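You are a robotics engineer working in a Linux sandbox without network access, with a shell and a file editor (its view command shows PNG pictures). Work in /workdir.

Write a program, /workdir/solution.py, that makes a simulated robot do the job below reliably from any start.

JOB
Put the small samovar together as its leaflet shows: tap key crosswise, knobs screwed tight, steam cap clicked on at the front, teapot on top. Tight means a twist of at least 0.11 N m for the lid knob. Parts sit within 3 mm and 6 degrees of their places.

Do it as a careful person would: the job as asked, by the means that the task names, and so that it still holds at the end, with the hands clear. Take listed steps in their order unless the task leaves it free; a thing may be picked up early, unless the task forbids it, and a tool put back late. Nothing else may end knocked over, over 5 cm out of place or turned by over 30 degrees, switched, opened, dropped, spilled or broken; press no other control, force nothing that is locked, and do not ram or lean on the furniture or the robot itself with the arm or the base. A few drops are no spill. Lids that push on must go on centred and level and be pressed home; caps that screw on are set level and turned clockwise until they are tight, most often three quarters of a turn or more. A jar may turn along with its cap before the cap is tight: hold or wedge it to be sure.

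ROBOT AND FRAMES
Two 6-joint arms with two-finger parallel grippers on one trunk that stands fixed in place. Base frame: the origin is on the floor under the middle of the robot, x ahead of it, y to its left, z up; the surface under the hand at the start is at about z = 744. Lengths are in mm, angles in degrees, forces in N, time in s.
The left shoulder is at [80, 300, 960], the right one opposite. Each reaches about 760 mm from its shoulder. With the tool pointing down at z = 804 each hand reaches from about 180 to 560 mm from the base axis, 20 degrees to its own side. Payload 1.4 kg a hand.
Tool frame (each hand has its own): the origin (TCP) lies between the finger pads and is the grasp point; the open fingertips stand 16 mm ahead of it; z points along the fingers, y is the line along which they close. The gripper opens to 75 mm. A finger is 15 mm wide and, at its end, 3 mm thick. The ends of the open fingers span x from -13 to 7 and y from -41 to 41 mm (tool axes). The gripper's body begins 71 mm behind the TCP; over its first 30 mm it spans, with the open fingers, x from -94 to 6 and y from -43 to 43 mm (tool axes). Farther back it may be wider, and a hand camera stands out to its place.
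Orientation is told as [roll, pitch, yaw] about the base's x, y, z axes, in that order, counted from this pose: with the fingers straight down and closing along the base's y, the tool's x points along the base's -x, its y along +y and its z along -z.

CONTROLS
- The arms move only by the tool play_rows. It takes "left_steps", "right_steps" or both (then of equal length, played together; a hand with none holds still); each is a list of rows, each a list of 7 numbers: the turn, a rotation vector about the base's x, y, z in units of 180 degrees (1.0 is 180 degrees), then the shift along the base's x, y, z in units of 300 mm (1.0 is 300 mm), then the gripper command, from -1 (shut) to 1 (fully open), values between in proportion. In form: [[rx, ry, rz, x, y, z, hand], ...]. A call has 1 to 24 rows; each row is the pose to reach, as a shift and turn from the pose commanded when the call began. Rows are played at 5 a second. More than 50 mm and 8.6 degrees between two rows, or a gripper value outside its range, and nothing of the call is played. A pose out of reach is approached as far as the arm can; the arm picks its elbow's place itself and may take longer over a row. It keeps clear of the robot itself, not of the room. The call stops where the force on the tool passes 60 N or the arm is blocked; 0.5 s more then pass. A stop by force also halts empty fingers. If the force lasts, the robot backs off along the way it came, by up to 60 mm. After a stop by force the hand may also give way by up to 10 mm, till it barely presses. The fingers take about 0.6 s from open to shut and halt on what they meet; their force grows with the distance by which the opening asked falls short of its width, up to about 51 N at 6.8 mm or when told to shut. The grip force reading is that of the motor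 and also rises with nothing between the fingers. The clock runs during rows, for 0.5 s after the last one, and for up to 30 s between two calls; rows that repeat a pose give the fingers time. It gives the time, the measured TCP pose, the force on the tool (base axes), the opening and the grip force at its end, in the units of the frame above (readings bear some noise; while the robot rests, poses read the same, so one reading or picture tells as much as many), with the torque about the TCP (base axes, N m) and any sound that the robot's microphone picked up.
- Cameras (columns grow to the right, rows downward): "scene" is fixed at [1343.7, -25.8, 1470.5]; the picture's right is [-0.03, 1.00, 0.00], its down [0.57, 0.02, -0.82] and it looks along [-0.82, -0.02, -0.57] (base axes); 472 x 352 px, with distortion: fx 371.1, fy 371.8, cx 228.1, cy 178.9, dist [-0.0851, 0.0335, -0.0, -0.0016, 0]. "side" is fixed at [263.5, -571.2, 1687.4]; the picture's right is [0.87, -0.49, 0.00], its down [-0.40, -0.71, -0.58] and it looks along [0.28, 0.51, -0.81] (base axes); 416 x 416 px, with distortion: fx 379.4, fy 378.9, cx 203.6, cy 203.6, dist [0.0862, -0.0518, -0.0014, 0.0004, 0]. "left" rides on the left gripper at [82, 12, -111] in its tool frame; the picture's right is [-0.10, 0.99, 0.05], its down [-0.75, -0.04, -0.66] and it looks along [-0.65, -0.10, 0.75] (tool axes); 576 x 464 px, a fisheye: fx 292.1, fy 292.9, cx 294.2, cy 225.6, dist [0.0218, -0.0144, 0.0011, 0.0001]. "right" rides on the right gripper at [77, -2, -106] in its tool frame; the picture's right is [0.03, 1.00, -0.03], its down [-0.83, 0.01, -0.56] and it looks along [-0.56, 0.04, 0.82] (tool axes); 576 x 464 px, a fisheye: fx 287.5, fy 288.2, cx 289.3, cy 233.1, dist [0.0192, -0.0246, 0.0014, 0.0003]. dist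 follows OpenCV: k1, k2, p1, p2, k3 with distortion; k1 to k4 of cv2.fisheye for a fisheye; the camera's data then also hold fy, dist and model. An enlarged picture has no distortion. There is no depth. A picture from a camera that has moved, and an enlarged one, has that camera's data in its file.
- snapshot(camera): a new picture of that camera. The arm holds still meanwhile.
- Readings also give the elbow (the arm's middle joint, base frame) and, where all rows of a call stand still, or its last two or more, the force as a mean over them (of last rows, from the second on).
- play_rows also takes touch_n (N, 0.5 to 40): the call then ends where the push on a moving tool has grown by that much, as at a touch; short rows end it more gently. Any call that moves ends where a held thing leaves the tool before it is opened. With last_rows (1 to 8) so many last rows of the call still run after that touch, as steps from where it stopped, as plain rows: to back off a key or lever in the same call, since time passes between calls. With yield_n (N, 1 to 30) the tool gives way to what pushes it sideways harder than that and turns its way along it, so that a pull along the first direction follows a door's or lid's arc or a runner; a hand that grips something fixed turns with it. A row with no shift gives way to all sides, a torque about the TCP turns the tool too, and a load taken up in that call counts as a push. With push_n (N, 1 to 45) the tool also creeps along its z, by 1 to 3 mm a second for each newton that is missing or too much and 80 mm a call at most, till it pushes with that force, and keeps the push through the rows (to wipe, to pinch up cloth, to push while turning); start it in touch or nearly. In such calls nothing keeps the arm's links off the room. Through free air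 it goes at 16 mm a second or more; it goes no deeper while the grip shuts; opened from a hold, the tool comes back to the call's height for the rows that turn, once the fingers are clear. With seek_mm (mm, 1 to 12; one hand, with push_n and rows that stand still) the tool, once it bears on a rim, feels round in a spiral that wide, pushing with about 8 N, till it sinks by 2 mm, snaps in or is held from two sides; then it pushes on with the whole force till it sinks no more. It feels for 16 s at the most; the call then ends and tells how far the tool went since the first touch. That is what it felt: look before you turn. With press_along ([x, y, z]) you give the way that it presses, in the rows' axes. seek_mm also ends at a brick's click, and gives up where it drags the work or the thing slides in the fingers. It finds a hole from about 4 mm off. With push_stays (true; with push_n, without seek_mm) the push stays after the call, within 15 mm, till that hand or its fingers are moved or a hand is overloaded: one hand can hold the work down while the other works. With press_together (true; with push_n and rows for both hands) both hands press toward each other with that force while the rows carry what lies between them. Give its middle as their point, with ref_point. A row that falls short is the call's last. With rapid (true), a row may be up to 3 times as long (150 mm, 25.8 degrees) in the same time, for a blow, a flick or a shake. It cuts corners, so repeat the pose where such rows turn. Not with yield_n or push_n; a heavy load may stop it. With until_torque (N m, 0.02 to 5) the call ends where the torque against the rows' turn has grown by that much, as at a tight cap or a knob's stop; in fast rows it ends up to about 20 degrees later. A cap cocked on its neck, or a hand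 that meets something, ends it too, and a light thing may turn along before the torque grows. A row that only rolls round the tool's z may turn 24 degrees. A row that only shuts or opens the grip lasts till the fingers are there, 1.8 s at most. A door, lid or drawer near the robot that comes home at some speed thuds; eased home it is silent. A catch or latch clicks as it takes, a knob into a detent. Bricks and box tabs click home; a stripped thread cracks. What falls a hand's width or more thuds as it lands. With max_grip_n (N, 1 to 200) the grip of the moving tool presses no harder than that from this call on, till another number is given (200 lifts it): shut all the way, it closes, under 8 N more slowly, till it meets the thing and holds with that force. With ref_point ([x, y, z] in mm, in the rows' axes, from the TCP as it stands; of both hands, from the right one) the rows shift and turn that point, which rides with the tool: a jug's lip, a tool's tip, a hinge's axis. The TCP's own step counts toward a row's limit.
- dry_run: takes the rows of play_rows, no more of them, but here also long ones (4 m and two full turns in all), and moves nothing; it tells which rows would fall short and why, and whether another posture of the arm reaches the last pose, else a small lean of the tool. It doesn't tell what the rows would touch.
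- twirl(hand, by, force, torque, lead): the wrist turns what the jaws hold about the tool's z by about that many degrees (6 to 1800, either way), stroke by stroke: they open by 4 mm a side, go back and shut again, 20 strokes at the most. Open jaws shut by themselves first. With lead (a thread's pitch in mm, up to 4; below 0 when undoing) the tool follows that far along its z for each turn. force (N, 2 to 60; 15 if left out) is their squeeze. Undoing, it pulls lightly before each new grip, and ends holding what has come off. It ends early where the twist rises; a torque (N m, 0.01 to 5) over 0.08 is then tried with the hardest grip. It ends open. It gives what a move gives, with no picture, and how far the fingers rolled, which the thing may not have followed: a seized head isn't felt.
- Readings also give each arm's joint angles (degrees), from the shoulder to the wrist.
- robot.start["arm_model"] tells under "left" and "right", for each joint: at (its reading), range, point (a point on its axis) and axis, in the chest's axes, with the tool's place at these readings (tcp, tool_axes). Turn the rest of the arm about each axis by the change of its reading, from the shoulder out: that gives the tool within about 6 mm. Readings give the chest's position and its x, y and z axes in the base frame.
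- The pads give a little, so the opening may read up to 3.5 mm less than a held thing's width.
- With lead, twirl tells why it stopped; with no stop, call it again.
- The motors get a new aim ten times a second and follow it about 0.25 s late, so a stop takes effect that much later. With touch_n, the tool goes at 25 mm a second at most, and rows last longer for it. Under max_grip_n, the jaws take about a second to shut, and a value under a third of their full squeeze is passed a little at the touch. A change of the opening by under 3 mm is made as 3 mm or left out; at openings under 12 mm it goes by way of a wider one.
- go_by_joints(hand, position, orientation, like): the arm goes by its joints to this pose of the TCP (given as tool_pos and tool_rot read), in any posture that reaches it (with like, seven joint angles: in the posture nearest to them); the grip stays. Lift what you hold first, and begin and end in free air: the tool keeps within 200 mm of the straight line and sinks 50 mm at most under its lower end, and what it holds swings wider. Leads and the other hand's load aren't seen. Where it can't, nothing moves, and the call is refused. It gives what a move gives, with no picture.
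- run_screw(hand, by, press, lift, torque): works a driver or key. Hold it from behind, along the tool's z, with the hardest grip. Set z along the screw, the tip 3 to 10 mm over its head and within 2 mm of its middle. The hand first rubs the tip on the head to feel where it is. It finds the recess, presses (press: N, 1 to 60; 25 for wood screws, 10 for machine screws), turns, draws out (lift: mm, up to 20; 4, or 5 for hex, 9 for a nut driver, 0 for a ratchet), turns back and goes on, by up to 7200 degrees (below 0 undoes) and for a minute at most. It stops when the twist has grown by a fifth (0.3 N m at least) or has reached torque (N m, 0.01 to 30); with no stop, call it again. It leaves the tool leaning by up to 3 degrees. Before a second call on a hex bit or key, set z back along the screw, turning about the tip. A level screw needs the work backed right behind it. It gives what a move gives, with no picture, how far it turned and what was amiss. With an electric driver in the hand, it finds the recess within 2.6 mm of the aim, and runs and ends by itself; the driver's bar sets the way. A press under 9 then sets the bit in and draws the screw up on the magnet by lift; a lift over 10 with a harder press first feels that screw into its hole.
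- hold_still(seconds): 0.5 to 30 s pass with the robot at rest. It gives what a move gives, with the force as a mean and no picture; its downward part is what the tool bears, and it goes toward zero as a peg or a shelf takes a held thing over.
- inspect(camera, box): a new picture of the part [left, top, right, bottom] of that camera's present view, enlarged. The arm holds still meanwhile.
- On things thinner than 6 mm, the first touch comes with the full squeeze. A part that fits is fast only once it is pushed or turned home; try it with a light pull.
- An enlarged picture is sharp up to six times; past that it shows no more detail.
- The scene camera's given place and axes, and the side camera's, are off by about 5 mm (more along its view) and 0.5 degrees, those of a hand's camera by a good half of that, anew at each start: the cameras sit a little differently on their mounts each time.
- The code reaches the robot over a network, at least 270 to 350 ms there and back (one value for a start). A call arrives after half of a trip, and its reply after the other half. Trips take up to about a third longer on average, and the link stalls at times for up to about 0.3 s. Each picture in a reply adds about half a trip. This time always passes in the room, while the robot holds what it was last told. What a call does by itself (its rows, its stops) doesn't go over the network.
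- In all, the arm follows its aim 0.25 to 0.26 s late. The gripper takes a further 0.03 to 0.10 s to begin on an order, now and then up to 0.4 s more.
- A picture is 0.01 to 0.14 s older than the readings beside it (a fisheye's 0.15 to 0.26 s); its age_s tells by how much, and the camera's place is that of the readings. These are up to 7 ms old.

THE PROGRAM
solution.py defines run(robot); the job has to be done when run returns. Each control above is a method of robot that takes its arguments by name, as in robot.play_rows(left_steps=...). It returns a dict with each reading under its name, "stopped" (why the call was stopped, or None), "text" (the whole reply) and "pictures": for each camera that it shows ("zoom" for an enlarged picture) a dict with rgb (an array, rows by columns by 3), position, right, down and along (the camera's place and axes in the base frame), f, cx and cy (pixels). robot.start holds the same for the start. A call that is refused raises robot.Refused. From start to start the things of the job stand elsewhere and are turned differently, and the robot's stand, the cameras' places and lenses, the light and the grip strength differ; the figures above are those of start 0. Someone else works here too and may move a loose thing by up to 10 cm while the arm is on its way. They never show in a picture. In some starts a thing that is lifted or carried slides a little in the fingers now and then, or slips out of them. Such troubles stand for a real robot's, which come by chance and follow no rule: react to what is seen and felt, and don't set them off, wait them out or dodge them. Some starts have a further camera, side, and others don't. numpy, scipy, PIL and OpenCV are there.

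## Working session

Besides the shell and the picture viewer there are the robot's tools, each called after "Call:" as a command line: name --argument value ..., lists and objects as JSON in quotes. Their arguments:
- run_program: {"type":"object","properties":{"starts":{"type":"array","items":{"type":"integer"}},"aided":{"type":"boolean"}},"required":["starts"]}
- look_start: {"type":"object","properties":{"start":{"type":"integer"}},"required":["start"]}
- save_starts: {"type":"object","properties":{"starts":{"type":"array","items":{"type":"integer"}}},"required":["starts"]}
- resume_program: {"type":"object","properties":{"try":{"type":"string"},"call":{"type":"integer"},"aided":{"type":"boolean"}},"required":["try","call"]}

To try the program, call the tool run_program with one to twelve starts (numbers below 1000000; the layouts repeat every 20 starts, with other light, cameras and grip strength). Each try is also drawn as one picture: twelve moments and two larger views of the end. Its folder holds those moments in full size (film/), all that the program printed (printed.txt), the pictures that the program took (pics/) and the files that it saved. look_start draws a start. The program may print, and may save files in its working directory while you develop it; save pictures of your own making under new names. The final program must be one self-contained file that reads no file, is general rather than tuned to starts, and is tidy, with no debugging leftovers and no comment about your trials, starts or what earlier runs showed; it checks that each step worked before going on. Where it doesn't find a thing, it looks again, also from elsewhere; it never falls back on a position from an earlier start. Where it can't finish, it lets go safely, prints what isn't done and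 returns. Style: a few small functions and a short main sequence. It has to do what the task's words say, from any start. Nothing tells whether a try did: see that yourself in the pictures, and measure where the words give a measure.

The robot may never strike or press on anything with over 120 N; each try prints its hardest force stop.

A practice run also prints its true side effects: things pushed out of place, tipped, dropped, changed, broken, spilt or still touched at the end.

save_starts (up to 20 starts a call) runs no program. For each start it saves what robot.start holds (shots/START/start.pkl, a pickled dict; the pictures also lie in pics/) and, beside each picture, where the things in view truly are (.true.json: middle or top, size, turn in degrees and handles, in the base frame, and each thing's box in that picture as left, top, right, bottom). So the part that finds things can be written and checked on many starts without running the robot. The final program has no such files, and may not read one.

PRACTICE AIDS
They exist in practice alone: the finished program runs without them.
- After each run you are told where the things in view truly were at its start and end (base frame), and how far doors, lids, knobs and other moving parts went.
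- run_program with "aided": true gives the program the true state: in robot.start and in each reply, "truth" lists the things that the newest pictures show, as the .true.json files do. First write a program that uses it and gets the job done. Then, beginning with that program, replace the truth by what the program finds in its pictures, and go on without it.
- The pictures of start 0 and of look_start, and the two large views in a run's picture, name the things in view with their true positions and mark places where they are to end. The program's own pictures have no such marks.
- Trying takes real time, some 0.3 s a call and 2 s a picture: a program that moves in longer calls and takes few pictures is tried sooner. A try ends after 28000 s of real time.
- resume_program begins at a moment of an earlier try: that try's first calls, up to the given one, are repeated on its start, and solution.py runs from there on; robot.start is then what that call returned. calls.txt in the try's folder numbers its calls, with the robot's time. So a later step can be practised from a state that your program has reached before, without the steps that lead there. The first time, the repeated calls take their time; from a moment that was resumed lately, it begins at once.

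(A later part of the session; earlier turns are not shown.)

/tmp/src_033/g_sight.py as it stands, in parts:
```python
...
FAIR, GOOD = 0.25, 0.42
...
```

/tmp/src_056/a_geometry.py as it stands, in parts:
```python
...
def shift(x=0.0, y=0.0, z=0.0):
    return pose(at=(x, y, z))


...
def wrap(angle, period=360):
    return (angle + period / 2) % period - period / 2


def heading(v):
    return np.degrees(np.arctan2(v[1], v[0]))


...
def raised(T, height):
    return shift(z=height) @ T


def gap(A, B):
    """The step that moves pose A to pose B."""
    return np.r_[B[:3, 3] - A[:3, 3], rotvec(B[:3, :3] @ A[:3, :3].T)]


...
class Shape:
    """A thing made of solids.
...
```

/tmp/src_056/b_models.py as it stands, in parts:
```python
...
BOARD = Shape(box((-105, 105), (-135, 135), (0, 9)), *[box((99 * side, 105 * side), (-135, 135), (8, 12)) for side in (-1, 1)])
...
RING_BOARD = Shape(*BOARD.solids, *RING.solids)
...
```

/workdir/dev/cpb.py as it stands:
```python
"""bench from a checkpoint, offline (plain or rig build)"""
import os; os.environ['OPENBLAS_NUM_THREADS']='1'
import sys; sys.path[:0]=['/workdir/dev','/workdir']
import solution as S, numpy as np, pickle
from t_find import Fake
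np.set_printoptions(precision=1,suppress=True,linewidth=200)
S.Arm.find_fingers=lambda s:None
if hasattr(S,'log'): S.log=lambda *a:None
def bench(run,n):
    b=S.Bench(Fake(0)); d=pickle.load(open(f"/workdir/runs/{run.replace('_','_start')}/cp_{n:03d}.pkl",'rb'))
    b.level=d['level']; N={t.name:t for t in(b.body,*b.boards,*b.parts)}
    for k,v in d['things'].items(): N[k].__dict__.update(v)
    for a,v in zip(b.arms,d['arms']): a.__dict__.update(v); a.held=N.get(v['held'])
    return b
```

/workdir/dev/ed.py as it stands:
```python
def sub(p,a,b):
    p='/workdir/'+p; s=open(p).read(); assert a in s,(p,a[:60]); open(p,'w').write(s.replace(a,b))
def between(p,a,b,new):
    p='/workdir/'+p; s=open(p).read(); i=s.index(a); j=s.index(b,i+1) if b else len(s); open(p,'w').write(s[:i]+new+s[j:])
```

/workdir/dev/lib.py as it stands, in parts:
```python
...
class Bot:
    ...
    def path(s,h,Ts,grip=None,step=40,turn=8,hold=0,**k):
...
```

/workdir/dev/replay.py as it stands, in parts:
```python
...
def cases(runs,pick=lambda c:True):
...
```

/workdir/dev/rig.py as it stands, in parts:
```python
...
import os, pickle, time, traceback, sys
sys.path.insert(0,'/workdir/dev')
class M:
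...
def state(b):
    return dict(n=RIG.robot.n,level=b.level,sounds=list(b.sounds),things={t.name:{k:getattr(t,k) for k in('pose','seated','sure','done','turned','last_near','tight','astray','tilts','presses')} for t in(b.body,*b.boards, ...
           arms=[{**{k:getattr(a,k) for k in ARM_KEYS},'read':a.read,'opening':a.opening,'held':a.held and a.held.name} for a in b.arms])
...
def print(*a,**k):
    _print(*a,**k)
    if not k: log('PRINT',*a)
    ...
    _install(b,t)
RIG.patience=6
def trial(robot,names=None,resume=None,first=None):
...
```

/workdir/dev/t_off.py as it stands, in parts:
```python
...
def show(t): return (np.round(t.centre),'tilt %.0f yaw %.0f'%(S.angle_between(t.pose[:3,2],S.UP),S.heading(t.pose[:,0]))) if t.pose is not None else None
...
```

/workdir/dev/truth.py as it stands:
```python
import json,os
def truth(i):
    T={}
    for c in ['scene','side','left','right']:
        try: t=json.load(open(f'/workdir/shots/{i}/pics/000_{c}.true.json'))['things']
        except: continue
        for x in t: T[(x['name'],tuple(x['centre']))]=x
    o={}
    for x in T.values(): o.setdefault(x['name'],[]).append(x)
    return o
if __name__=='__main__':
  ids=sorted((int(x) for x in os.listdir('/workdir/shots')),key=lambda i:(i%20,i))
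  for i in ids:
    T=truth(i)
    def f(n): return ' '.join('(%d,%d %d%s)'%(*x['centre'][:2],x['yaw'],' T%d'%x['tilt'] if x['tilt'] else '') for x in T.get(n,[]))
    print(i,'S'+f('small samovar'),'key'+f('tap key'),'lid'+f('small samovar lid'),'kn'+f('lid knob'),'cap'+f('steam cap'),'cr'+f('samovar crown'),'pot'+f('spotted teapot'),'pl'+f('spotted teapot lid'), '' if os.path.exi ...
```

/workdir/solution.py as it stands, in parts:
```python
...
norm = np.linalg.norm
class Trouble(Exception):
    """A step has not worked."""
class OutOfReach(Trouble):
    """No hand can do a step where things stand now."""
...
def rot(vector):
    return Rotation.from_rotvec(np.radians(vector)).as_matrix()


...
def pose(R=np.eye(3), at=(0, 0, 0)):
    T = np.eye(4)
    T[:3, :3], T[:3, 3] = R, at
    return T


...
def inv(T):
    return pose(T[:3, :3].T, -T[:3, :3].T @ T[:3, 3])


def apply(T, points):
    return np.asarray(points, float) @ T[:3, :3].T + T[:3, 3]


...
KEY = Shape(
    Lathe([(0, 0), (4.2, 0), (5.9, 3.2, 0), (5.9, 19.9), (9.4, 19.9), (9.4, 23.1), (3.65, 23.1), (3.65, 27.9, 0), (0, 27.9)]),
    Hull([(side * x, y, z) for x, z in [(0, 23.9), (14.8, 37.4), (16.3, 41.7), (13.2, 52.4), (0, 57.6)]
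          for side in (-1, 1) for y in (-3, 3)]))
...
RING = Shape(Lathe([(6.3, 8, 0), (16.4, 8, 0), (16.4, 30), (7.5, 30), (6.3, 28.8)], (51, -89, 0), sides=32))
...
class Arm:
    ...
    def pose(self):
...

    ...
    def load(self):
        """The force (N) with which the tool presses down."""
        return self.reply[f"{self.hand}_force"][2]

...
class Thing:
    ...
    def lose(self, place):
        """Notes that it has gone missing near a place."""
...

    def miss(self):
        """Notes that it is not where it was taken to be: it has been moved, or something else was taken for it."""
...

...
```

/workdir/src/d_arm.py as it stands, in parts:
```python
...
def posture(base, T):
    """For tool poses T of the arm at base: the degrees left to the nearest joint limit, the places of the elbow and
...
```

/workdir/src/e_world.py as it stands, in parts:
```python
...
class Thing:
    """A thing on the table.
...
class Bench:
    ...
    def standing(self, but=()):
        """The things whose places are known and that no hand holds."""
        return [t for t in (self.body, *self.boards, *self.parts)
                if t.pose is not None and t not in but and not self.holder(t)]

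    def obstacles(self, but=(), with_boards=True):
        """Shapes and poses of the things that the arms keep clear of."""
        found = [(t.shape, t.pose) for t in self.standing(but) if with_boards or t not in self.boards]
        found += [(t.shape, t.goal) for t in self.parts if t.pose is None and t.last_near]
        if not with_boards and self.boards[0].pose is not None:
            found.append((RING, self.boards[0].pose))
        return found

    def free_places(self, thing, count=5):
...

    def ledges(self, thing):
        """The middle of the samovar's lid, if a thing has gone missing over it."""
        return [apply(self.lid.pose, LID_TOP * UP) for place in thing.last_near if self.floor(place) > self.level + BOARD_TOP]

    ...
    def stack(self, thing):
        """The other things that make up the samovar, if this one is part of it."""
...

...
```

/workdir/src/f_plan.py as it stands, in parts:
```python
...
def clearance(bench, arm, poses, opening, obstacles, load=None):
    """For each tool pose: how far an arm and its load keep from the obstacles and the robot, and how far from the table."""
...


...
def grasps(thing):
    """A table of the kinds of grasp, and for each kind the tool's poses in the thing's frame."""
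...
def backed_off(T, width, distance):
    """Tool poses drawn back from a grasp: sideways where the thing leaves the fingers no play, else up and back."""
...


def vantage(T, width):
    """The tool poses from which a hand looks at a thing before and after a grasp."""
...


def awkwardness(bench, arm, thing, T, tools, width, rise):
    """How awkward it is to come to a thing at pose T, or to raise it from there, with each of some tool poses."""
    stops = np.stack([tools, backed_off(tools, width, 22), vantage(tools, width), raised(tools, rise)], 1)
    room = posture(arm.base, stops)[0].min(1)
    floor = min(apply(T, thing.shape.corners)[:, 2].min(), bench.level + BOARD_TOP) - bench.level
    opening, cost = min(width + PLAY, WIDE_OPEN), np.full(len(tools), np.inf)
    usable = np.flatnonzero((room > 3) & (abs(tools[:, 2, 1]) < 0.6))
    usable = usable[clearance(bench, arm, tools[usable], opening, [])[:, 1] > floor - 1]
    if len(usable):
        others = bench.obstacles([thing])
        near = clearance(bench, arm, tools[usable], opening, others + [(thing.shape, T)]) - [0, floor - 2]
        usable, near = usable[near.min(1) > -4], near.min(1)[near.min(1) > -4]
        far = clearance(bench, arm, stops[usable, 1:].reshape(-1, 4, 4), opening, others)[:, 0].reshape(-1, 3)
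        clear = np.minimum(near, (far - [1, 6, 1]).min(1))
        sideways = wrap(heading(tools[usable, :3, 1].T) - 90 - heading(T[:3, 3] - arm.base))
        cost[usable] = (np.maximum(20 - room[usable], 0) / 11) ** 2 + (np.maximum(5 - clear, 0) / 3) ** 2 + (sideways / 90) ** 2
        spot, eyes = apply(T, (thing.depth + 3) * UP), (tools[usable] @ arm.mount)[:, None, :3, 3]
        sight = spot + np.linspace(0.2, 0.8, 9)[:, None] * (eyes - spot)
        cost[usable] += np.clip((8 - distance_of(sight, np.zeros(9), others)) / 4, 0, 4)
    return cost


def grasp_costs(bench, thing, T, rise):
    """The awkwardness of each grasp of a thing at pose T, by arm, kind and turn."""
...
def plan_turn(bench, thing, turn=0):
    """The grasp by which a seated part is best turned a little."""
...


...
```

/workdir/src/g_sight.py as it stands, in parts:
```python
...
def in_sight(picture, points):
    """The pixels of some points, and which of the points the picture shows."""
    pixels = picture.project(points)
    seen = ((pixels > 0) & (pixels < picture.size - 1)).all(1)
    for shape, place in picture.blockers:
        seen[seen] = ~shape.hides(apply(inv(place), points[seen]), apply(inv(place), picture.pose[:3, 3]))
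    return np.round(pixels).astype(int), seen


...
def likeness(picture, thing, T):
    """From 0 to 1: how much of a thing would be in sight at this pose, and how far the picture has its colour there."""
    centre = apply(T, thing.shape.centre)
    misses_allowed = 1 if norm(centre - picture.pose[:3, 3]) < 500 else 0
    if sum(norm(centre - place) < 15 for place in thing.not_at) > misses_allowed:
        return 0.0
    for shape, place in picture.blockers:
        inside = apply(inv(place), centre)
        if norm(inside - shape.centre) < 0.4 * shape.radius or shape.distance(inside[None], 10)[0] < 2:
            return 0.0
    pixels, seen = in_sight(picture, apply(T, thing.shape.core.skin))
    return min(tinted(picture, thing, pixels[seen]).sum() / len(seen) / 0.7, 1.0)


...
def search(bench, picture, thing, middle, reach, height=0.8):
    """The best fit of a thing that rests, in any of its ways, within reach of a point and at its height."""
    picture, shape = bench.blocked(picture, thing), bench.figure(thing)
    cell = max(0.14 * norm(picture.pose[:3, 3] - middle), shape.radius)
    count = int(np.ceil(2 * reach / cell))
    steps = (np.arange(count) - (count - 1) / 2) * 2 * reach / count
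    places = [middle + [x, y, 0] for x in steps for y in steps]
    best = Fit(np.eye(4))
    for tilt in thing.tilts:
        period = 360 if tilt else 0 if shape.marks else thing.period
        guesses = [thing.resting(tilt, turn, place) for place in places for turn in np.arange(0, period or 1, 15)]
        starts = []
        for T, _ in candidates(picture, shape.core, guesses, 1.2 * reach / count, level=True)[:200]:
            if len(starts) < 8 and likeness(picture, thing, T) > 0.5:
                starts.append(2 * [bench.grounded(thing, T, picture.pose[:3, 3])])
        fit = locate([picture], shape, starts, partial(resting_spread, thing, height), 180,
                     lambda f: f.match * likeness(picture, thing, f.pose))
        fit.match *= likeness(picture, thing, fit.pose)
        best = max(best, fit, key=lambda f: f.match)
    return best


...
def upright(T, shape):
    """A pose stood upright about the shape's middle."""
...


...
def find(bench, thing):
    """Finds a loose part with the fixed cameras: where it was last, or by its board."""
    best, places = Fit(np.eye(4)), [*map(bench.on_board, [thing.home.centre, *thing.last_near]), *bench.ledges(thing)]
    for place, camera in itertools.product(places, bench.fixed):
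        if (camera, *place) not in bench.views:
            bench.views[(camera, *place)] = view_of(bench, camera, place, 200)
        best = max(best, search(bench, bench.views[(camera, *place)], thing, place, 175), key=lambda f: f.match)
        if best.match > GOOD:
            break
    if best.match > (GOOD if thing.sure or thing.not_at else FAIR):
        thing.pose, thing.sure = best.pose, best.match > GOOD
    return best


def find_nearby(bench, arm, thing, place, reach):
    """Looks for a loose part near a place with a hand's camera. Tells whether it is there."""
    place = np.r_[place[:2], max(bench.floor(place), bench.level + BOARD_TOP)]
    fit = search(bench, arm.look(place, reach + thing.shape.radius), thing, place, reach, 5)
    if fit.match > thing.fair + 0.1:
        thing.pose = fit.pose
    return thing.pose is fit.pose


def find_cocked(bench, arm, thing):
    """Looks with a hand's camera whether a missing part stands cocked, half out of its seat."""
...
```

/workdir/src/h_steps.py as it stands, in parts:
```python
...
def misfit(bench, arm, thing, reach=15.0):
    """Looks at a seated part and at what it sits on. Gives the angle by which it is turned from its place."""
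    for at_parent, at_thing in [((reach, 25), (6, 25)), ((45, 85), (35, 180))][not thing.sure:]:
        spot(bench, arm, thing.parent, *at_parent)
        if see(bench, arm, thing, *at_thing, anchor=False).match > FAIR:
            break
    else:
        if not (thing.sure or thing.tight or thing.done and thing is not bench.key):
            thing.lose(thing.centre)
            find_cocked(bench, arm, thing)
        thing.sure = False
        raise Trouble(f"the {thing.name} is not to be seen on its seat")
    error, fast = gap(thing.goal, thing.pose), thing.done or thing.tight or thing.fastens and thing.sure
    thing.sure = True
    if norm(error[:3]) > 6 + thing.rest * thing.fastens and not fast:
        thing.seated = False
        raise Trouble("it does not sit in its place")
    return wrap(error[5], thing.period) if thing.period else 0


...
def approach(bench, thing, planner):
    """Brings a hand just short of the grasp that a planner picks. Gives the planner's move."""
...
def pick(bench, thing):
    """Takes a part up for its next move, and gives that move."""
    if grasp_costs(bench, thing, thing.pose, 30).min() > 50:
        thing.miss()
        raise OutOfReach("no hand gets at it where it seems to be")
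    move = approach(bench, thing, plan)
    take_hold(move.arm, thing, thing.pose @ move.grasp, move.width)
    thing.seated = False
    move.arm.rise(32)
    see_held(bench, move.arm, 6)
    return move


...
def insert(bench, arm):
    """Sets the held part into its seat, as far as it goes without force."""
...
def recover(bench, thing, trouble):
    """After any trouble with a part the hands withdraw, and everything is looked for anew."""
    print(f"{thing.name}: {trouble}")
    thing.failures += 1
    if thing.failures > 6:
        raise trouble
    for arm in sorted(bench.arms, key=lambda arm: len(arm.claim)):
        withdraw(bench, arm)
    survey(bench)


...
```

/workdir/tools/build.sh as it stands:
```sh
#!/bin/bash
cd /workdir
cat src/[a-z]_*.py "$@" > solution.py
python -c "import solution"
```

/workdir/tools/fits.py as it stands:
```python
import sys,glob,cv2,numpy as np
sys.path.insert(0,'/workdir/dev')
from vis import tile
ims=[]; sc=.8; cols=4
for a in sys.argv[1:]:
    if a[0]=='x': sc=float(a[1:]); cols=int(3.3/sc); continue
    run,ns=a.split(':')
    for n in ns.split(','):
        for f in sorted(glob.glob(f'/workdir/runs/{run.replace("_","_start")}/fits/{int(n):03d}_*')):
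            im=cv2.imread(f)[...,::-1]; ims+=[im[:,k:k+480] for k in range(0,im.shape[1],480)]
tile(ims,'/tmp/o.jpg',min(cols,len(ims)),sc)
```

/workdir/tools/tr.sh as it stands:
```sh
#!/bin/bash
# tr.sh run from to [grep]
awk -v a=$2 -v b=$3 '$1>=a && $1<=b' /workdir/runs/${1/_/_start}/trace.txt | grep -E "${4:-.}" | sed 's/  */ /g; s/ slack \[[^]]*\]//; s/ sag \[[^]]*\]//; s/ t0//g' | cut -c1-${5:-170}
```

```bash
cd /workdir && tools/tr.sh 059_124 590 604 . 150; grep -h "plan steam cap" runs/*_start{4,24,44,64,84,104}/trace.txt 2>/dev/null | sed 's/  */ /g' | head; tools/build.sh; cat > dev/t_tmp.py <<'E'
from t_off import *
b=bench('059_124',628); t=b.cap; a=b.arms[1]; print(show(t),a.offset,a.base)
kinds,poses=S.grasps(t)
for T in (t.pose,S.upright(t.pose,t.shape),S.shift(4,4,0)@S.upright(t.pose,t.shape)):
    c=S.grasp_costs(b,t,T,30)[1]; print([(int(kinds.lean[k]),int(kinds.width[k]),round(c[k].min(),1)) for k in range(len(c)) if c[k].min()<99])
T=t.pose
for k in range(len(kinds)):
    if kinds.width[k]!=18.7 or not -70<=kinds.lean[k]<=20 or k>50: continue
    tools=T@poses[k]; stops=np.stack([tools,S.backed_off(tools,18.7,22),S.vantage(tools,18.7),S.raised(tools,30)],1)
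    room=S.posture(a.base,stops)[0]; cl=S.clearance(b,a,stops.reshape(-1,4,4),33,[])[:,0].reshape(-1,4); ob=S.clearance(b,a,tools,33,b.obstacles([t]))[:,0]
    j=np.minimum(room.min(1),ob+7).argmax(); print(kinds.lean[k],j,room[j],cl[j],round(ob[j],1))
E
python dev/t_tmp.py; python tools/fits.py x0.8 061_142:901,934,1097 059_124:613
```

```text
590 find steam cap 0.35 err[114.3 391.0 -0.5] yaw0 tilt92/0
590 === checkpoint survey
590 plan_drag samovar right lean 45 w 14.2 cost 0.5 
591 play r 16 [220.8 527.0 -117.9 -11.7 -16.3 48.9] g28 -> open 27.9 F [-1.5 -1.7 -0.2] Mz -0.07
592 see r samovar 0.43/349 off [4.9 -7.9 -2.6] err[0.4 -5.5 5.8] yaw-1 tilt0/0
593 play r 3 [11.7 -2.4 -41.9 0.1 0.0 -0.1] g28 -> open 27.9 F [-2.2 0.0 2.4] Mz -0.01
594 settle r x1 left [1.1 -0.5 0.5 0.2 0.1 -0.1] 
595 see r samovar 0.43/345 off [5.1 -6.8 -2.9] err[0.4 -5.4 5.8] yaw-1 tilt0/0
596 play r 15 [0.6 -1.2 -1.6 -0.0 -0.0 -0.1] g28 -> open 27.9 F [-1.7 -1.8 0.1] Mz -0.03
599 settle r x3 left [0.6 0.0 0.3 -0.1 0.1 -0.1] 
600 play r 1 [0.0 0.0 0.0 0.0 0.0 0.0] {'max_grip_n': 30.0} g0 -> open 14.7 F [-1.9 -1.3 0.1] Mz 0.03
601 play r 23 [-11.6 39.3 -0.5 0.2 0.0 0.3] g0 -> open 14.7 F [2.3 -3.7 0.1] Mz 0.23
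602 play r 4 [3.7 -17.4 0.4 -3.6 -0.4 -1.5] g0 -> open 14.7 F [3.1 1.6 -0.8] Mz 0.22
603 play r 1 [0.0 0.0 0.0 0.0 0.0 0.0] g28 -> open 27.7 F [0.0 -0.9 -1.1] Mz 0.01
604 play r 5 [-2.0 6.5 18.9 0.3 -1.1 -0.5] g28 -> open 27.7 F [4.8 5.3 -0.2] Mz -0.09
 83 plan steam cap right lean -30.0 w 18.7 cost 4.7 
 67 plan steam cap right lean -35 w 18.7 cost 8.8 
 70 plan steam cap right lean -40 w 18.7 cost 14.1 
465 plan steam cap right lean 10.0 w 18.7 cost 2.6 
478 plan steam cap right lean 5.0 w 18.7 cost 3.0 
491 plan steam cap right lean 5.0 w 18.7 cost 3.3 
504 plan steam cap right lean 0.0 w 18.7 cost 4.8 
457 plan steam cap right lean -35 w 18.7 cost 7.1 
460 plan steam cap right lean -40 w 18.7 cost 9.4 
524 plan steam cap right lean -45 w 18.7 cost 6.8 
(array([ 189., -389.,  749.]), 'tilt 5 yaw 0') [ 5.1 -6.8 -2.9] [  65.1 -306.8  957.1]
[(-50, 12, np.float64(8.3)), (-50, 12, np.float64(9.0))]
[(-40, 18, np.float64(12.1))]
[(-35, 18, np.float64(10.2)), (-40, 18, np.float64(6.8)), (-35, 18, np.float64(6.0))]
-70 8 [42.1 41.  30.7 39.8] [-8.  -6.3 -3.6 -8. ] -10.7
-65 6 [40.1 35.1 25.1 36.1] [14.5 19.8 22.  14.5] -10.2
-60 6 [44.5 39.9 29.1 40.6] [ 8.  12.9 19.   8. ] -10.7
-55 6 [40.2 40.8 32.8 38.2] [ 1.4  5.8 15.7  1.4] -9.6
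-50 5 [40.9 41.7 32.1 39.5] [ 0.6  5.8 23.1  0.6] -7.1
-45 35 [33.9 29.3 19.5 28.9] [ 5.2 12.6 27.8  5.2] -6.5
-40 35 [38.7 33.9 23.6 33.1] [-8.  -1.5 29.  -8. ] -8.0
-35 26 [39.  40.1 33.9 38.7] [-15.3 -17.3   2.6 -10.4] -15.3
-30 26 [34.8 36.  37.2 35. ] [-12.9 -14.8  -4.9 -10.9] -12.9
-25 26 [30.7 32.  35.8 31.3] [-10.5 -12.2 -12.8 -10.5] -11.9
-20 26 [26.8 28.1 32.3 27.8] [-10.7  -9.5 -21.1 -10.7] -10.7
-15 26 [22.9 24.3 28.9 24.4] [ -9.1 -10.5 -29.6  -9.1] -9.1
-10 26 [19.3 20.8 25.8 21.2] [-15.4 -15.3 -38.4 -17.2] -15.4
-5 7 [ 6.1  8.1 14.8  9.2] [-19.1 -20.1 -31.3 -19.1] -19.1
0 1 [14.4 16.1 21.9 17.1] [-22.  -42.2  -8.4 -45.5] -22.0
5 33 [12.  13.7 19.7 14.9] [-18.8 -36.8 -44.9 -42.1] -18.8
10 0 [ 7.2  9.1 15.8 10.6] [-26.1 -35.3 -25.3 -37.2] -26.1
15 0 [ 3.5  5.5 12.7  7.2] [-29.5 -38.  -36.4 -37.8] -29.5
20 25 [ 5.7  8.  15.2  9.3] [-31.  -30.7 -34.3 -31. ] -31.0
-70 8 [42.9 39.9 29.7 40.3] [-7.5 -5.7 -3.1 -7.5] -10.0
-65 8 [39.4 39.5 33.8 36.1] [-10.1  -8.6   4.7 -10.1] -10.1
-60 6 [44.2 38.9 28.  39.4] [ 9.6 14.4 20.5  9.6] -10.6
```

View /tmp/o.jpg

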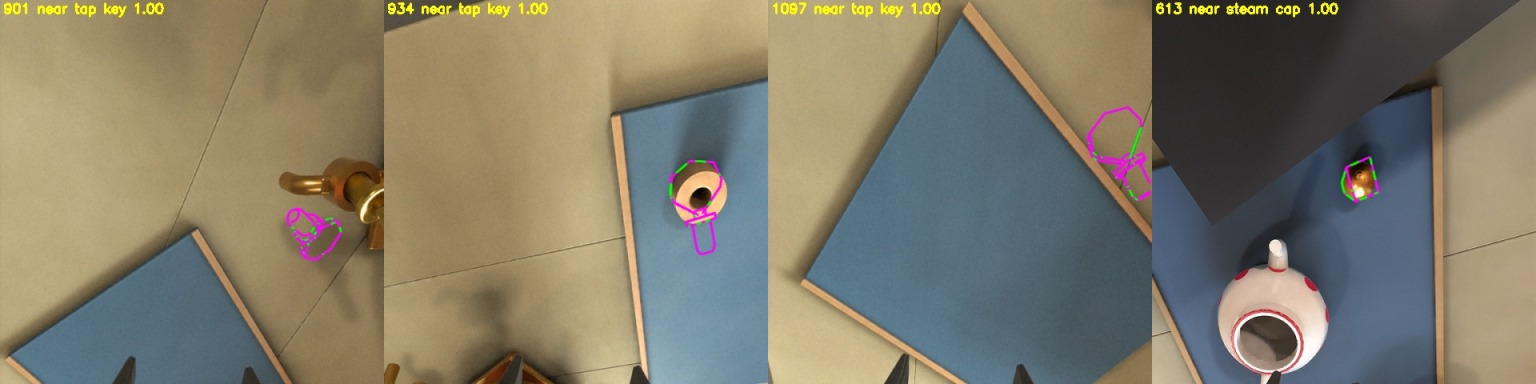

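```bash
cd /workdir && cat > /tmp/e3.py <<'E'
import sys; sys.path.insert(0,'/workdir/dev')
from ed import *
between('src/h_steps.py','''        if not (thing.sure or thing.tight or thing.done and''','''        raise Trouble(f"the {thing.name} is not to be seen on its seat")''','''        if thing.sure or thing.tight or thing.done and thing is not bench.key:
            thing.sure = False
        else:
            thing.lose(thing.centre)
            find_cocked(bench, arm, thing)
''')
sub('src/h_steps.py','''    if grasp_costs(bench, thing, thing.pose, 30).min() > 50:
        thing.miss()
        raise OutOfReach(''','''    if plan_turn(bench, thing).cost > 50:
        thing.miss()
        raise Trouble(''')
sub('src/h_steps.py','thing.failures > 6','thing.failures > 9')
sub('dev/rig.py','RIG.patience=6','RIG.patience=9')
sub('src/g_sight.py','''    for shape, place in picture.blockers:
        inside =''','''    if thing.shape is KEY and thing.astray and T[2, 2] > 0.9 and norm((centre - apply(thing.home.pose, RING.centre))[:2]) > 20:
        return 0.0
    for shape, place in picture.blockers:
        inside =''')
sub('src/g_sight.py','''    """From 0 to 1: how much of a thing would be in sight at this pose, and how far the picture has its colour there."""
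''','''    """From 0 to 1: how much of a thing would be in sight at this pose, and how far the picture has its colour there.

    It is 0 where the thing cannot be: where it has been missed, inside another thing, or upright with nothing to stand in.
    """
''')
sub('src/g_sight.py','(GOOD if thing.sure or thing.not_at else FAIR)','(GOOD + 0.06 * len(thing.not_at) if thing.sure or thing.not_at else FAIR)')
sub('src/g_sight.py','''    if fit.match > thing.fair + 0.1:
        thing.pose = fit.pose
    return thing.pose is fit.pose
''','''    found = fit.match > thing.fair + 0.1
    if found:
        thing.pose = upright(fit.pose, thing.shape) if fit.pose[2, 2] > 0.99 else fit.pose
    return found
''')
sub('src/f_plan.py','usable[near.min(1) > -4], near.min(1)[near.min(1) > -4]','usable[near.min(1) > -10], near.min(1)[near.min(1) > -10]')
sub('src/f_plan.py','np.zeros(9), others)) / 4, 0, 4)','np.zeros(9), others)) / 4, 0, 4) + 18 * (near < -4)')
E
python /tmp/e3.py; tools/build.sh; cat dev/replay.py | head -50; python - <<'E'
import sys; sys.path.insert(0,'/workdir/dev'); sys.path.insert(0,'/workdir')
import solution as S, numpy as np, pickle, glob
o=[]
for d in sorted(glob.glob('/workdir/runs/05[47]_start*')):
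    c=pickle.load(open(sorted(glob.glob(d+'/cp_*'))[0],'rb'))['things']; k=c['tap key']['pose']
    o.append('%s:%.0f'%(d[-3:],S.norm((k[:3,3]-S.apply(c['lid board']['pose'],S.RING.centre))[:2])))
print(*o)
E
```

```text
import os; os.environ['OPENBLAS_NUM_THREADS']='1'
import sys,glob,time; sys.path[:0]=['/workdir/dev','/workdir']
os.makedirs('/tmp/rp',exist_ok=True); os.chdir('/tmp/rp')
import solution as S
from solution import *
from vis import tile
S.save_fit=lambda *a:None; S.log=lambda *a:None
def entries(path):
    with open(path,'rb') as f:
        while 1:
            try: yield pickle.load(f)
            except (EOFError,pickle.UnpicklingError): return
def dec(p): return {**p,'rgb':cv2.imdecode(p['rgb'],1)}
class Fake:
    n=0; truth=None
    def note(s,e): pass
    def snapshot(s,camera): return {'pictures':{camera:dec(s.snaps[camera])}}
    def inspect(s,**k): s.last=s.queue.pop(0) if s.queue else s.last; return {'pictures':{'zoom':dec(s.last)}}
Arm.find_fingers=lambda s:None
def cases(runs,pick=lambda c:True):
    for f in sorted(sum((glob.glob(f'/workdir/runs/{r.replace("_","_start")}{"" if "_" in r else "*"}/log.pks') for r in runs),[])):
        R=Fake(); R.snaps={}; pics=[]; b=None
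        for e in entries(f):
            R.truth=e.get('truth') or R.truth
            if e['call']=='snapshot': R.snaps[e['cam']]=e['pic']; R.start={**e['st'],'pictures':{}}
            if e['call']=='inspect': pics=pics[-5:]+[e]
            if e['call']=='case':
                k=HANDS.index(e['hand']); e['thing']=e['args'][0] if e['fn']!='see_held' else e['before']['arms'][k]['held']
                e['id']=f.split('/')[3].replace('start','')+':%d'%e['after']['n']; e['seated']=e['before']['things'][e['thing']]['seated']
                if not pick(e): continue
                RIG.robot=R; b=b or Bench(R); N=restore(b,e['before']); R.queue=[p['pic'] for p in pics if p['n']>e['before']['n']]
                t=time.process_time()
                e['fit']=getattr(S,e['fn'])(b,b.arms[k],*[N[a] if isinstance(a,str) else a for a in e['args']],**e['kw'])
                e['time']=time.process_time()-t; e['last']=RIG.last; e['b']=b; e['arm']=b.arms[k]; e['obj']=N[e['thing']]; e['truth']=R.truth
                yield e
def overlay(e,k=0,size=500):
    pics,shape,T=e['last']; im=M.draw(pics[k],[(shape,T)],size=size); cv2.putText(im,'%s %.2f'%(e['id'],e['fit'].match),(4,16),0,.55,(255,255,0),2); return im
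if __name__=='__main__':
    G={}
    for e in cases(sys.argv[1].split(','),eval('lambda c:'+(sys.argv[2] if len(sys.argv)>2 else 'True'))):
        G.setdefault((e['fn'],e['thing'].rstrip('12 '),e['seated']),[]).append((e['match'],e['fit'].match,e['time'],e['id']))
    for k,v in sorted(G.items()):
        a=np.array([x[:3] for x in v]); print(*k,len(v),'old %.3f new %.3f t %.1f'%tuple(a.mean(0)),'worst',*['%s %.2f'%(x[3],x[1]) for x in sorted(v,key=lambda x:x[1])[:3]])
112:50 113:30 114:6 115:20 116:36 117:34 118:9 119:49 120:29 121:52 122:6 123:44 124:9 125:33 130:20 132:51 136:33 137:34 138:2 139:48 140:31 141:65 142:5 143:45
```

```bash
cd /workdir && grep -n "RING" src/*.py | cut -c1-170; python - <<'E'
import sys; sys.path.insert(0,'/workdir/dev'); sys.path.insert(0,'/workdir')
import solution as S, numpy as np, pickle, glob
o=[]
for d in sorted(glob.glob('/workdir/runs/05[47]_start*')):
    c=pickle.load(open(sorted(glob.glob(d+'/cp_*'))[0],'rb'))['things']; k=c['tap key']['pose']
    o.append('%s:%.0f,%.0f'%(d[-3:],*S.apply(S.inv(c['lid board']['pose']),k[:3,3])[:2]))
print(*o)
from truth import truth
o=[]
for i in range(60):
    T=truth(i)
    if 'samovar lid board' in T and 'tap key' in T:
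        b=T['samovar lid board'][0]; k=T['tap key'][0]; v=S.rot(-b['yaw']*S.UP)@(np.array(k['centre'])-b['centre']); o.append('%d:%.0f,%.0f%s'%(i,v[0],v[1],'L'*(k['tilt']>20)))
print(*o)
E
```

```text
src/b_models.py:52:RING = Shape(Lathe([(6.3, 8, 0), (16.4, 8, 0), (16.4, 30), (7.5, 30), (6.3, 28.8)], (51, -89, 0), sides=32))
src/b_models.py:53:RING_BOARD = Shape(*BOARD.solids, *RING.solids)
src/e_world.py:92:        left, right = self.boards = [Thing("lid board", RING_BOARD, "blue", 360), Thing("teapot board", BOARD, "blue", 180)]
src/e_world.py:146:            found.append((RING, self.boards[0].pose))
src/g_sight.py:27:    if thing.shape is KEY and thing.astray and T[2, 2] > 0.9 and norm((centre - apply(thing.home.pose, RING.centre))[:2]) > 20:
112:93,-116 113:80,-96 114:55,-85 115:36,-103 116:57,-54 117:83,-99 118:46,-82 119:90,-118 120:79,-81 121:91,-55 122:56,-86 123:92,-74 124:58,-83 125:83,-78 130:33,-96 132:94,-115 136:52,-56 137:84,-98 138:51,-87 139:87,-120 140:80,-80 141:113,-69 142:54,-85 143:91,-69
0:80,-80 1:111,-56L 2:56,-84 3:92,-68 4:56,-85 5:83,-79 6:118,-80 7:82,-70 8:88,-101 9:86,-82 10:33,-95 11:79,-69 13:82,-91 14:55,-84 15:36,-104 16:54,-54 17:84,-100 18:55,-85 19:89,-119 21:135,-43L 22:56,-84 23:92,-68 24:56,-85 25:83,-79 26:118,-80 27:82,-70 28:89,-101 29:86,-82 30:33,-95 31:79,-69 33:82,-91 34:55,-85 35:36,-104 36:54,-54 37:84,-100 38:55,-85 39:89,-119 40:80,-80 41:106,-50L 42:56,-84 43:92,-68 44:56,-85 45:83,-79 46:118,-80 47:82,-70 48:88,-101 49:86,-82 50:33,-95 51:79,-69 53:82,-91 54:55,-85 55:36,-104 56:54,-54 57:84,-100 58:55,-85 59:89,-119
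```

```bash
cd /workdir && cat > /tmp/e4.py <<'E'
import sys; sys.path.insert(0,'/workdir/dev')
from ed import *
sub('src/b_models.py','RING = Shape(','KEY_STAND = Shape(')
sub('src/b_models.py',' (51, -89, 0), sides=32))\nRING_BOARD = Shape(*BOARD.solids, *RING.solids)',' sides=32))')
sub('src/e_world.py','''[Thing("lid board", RING_BOARD, "blue", 360), Thing("teapot board", BOARD, "blue", 180)]
''','''[Thing(name, BOARD, "blue", 180) for name in ("lid board", "teapot board")]
        self.stand = Thing("key stand", KEY_STAND, "brass")
''')
sub('src/e_world.py','''        found += [(t.shape, t.goal) for t in self.parts if t.pose is None and t.last_near]
        if not with_boards and self.boards[0].pose is not None:
            found.append((RING, self.boards[0].pose))
        return found
''','''        return found + [(t.shape, t.goal) for t in self.parts if t.pose is None and t.last_near]
''')
sub('src/e_world.py','(self.body, *self.boards, *self.parts)','(self.body, self.stand, *self.boards, *self.parts)')
sub('src/e_world.py','''    def ledges(self''','''    def can_rest(self, thing, T):
        """Whether a loose thing can stay at a pose: the key stands only in its stand."""
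        return thing is not self.key or T[2, 2] < 0.9 or self.stand.pose is None or norm(gap(T, self.stand.pose)[:2]) < 20

    def ledges(self''')
sub('src/g_sight.py','''    if thing.shape is KEY and thing.astray and T[2, 2] > 0.9 and norm((centre - apply(thing.home.pose, RING.centre))[:2]) > 20:
        return 0.0
''','')
sub('src/g_sight.py','where it has been missed, inside another thing, or upright with nothing to stand in.','where it has been missed, or inside another thing.')
sub('src/g_sight.py','if len(starts) < 8 and likeness','if len(starts) < 8 and bench.can_rest(thing, T) and likeness')
sub('src/h_steps.py','''    move = approach(bench, thing, plan)
''','''    move = approach(bench, thing, plan)
    if thing is bench.key and bench.stand.pose is None and thing.pose[2, 2] > 0.98:
        bench.stand.pose = shift(*thing.pose[:2, 3], bench.level)
''')
sub('dev/rig.py','(b.body,*b.boards,*b.parts)','(b.body,b.stand,*b.boards,*b.parts)')
E
python /tmp/e4.py; tools/build.sh dev/rig.py dev/r1.py; cat > dev/t_tmp.py <<'E'
from replay import *
def pick(c):
    if c['fn']=='see' and c['thing']=='lid' and c['seated'] and len(c['args'])>2 and c['args'][2]>=25 and not c['before']['things']['crown']['seated']:
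        c['args']=list(c['args']); c['args'][2]=180; return True
bad=0;n=0;T=0
for e in cases(sys.argv[1].split(','),pick):
    d=wrap(heading(e['obj'].pose[:,0])-heading(e['after']['things']['lid']['pose'][:,0])); n+=1; T+=e['time']
    if abs(d)>1.5 or e['fit'].match<e['match']-0.08: print(e['id'],e['args'][1],e['kw'],'%.1f %.2f->%.2f'%(d,e['match'],e['fit'].match))
print(n,T/n)
E
(python dev/t_tmp.py 054 > /tmp/a.txt 2>&1 &  python dev/t_tmp.py 057 > /tmp/b.txt 2>&1; wait); tail -20 /tmp/a.txt /tmp/b.txt 2>/dev/null || (tail -n 20 /tmp/a.txt; tail -n 20 /tmp/b.txt)
```

```text
054_112:448 25 {} 180.0 0.56->0.53
054_112:451 15 {} -179.8 0.58->0.55
054_113:404 25 {} 179.8 0.60->0.58
054_113:407 15 {} 179.8 0.58->0.57
054_114:431 25 {} 179.9 0.58->0.57
054_114:434 15 {} 180.0 0.57->0.57
054_115:428 25 {} -180.0 0.56->0.55
054_116:475 25 {} 179.5 0.55->0.54
054_117:387 25 {} -179.7 0.49->0.48
054_117:390 15 {} -179.7 0.53->0.52
054_118:422 25 {} 179.6 0.53->0.54
054_119:511 25 {} -179.8 0.50->0.50
054_119:514 15 {} -179.8 0.51->0.49
054_120:536 25 {} 179.9 0.59->0.56
054_120:539 15 {} 179.9 0.60->0.55
054_122:484 25 {} -179.8 0.60->0.57
054_123:459 25 {} 179.8 0.60->0.56
054_123:462 15 {} -179.9 0.61->0.59
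228 1.2789152680219296
057_125:531 25 {} 179.9 0.59->0.57
057_125:534 15 {} -180.0 0.60->0.59
057_130:507 25 {} 180.0 0.54->0.53
057_130:510 15 {} 179.7 0.58->0.55
057_132:439 25 {} 179.4 0.49->0.49
057_132:442 15 {} 179.7 0.53->0.51
057_136:511 25 {} 179.9 0.50->0.48
057_137:411 25 {} -179.8 0.54->0.50
057_137:414 15 {} -179.7 0.58->0.54
057_138:443 25 {} 179.7 0.55->0.56
057_139:542 25 {} -179.2 0.53->0.49
057_140:492 25 {} 180.0 0.62->0.60
057_140:495 15 {} 180.0 0.62->0.60
057_140:648 25 {} 180.0 0.63->0.62
057_140:718 6 {'anchor': False} 180.0 0.59->0.57
057_142:415 25 {} -29.1 0.45->0.53
057_142:505 25 {} -179.9 0.49->0.50
057_143:481 25 {} 179.8 0.55->0.52
057_143:484 15 {} 179.8 0.58->0.57
223 1.2609551923856486
```

```bash
cd /workdir; ls; ls src dev tools; wc -l src/*; cat tools/build.sh
```

```text
dev
pics
runs
shots
solution.py
src
start0
tools
dev:
__pycache__
b_dev_old.py
bias2.py
bundle.py
cal2.py
cal3.py
calib.py
core.py
cp.py
cpb.py
ed.py
geo.py
lib.py
mkcp.py
models.py
params.json
params_029.json
params_030.json
proxy.py
r1.py
r2.py
r3.py
r4.py
r5.py
r6.py
r7.py
r8.py
replay.py
rig.py
t_board.py
t_dark.py
t_find.py
t_hold.py
t_key.py
t_key1.py
t_lying.py
t_off.py
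t_plan.py
t_pot.py
t_rail.py
t_slack.py
t_stiff.py
t_surv.py
t_survey.py
t_tmp.py
t_trunk.py
truth.py
vis.py

src:
a_geometry.py
b_models.py
c_vision.py
d_arm.py
e_world.py
f_plan.py
g_sight.py
h_steps.py

tools:
bias.py
blocked.py
build.sh
centring.py
fits.py
knobs.py
lags.py
matches.py
mon.sh
mont.py
moved.py
offs.py
pp.py
presses.py
ramp.py
raw.py
slides.py
steps.py
sync.py
texts.py
tight.py
tight2.py
tr.sh
track.py
wound.py
   272 src/a_geometry.py
    65 src/b_models.py
   292 src/c_vision.py
   260 src/d_arm.py
   222 src/e_world.py
   306 src/f_plan.py
   220 src/g_sight.py
   530 src/h_steps.py
  2167 total
#!/bin/bash
cd /workdir
cat src/[a-z]_*.py "$@" > solution.py
python -c "import solution"
```

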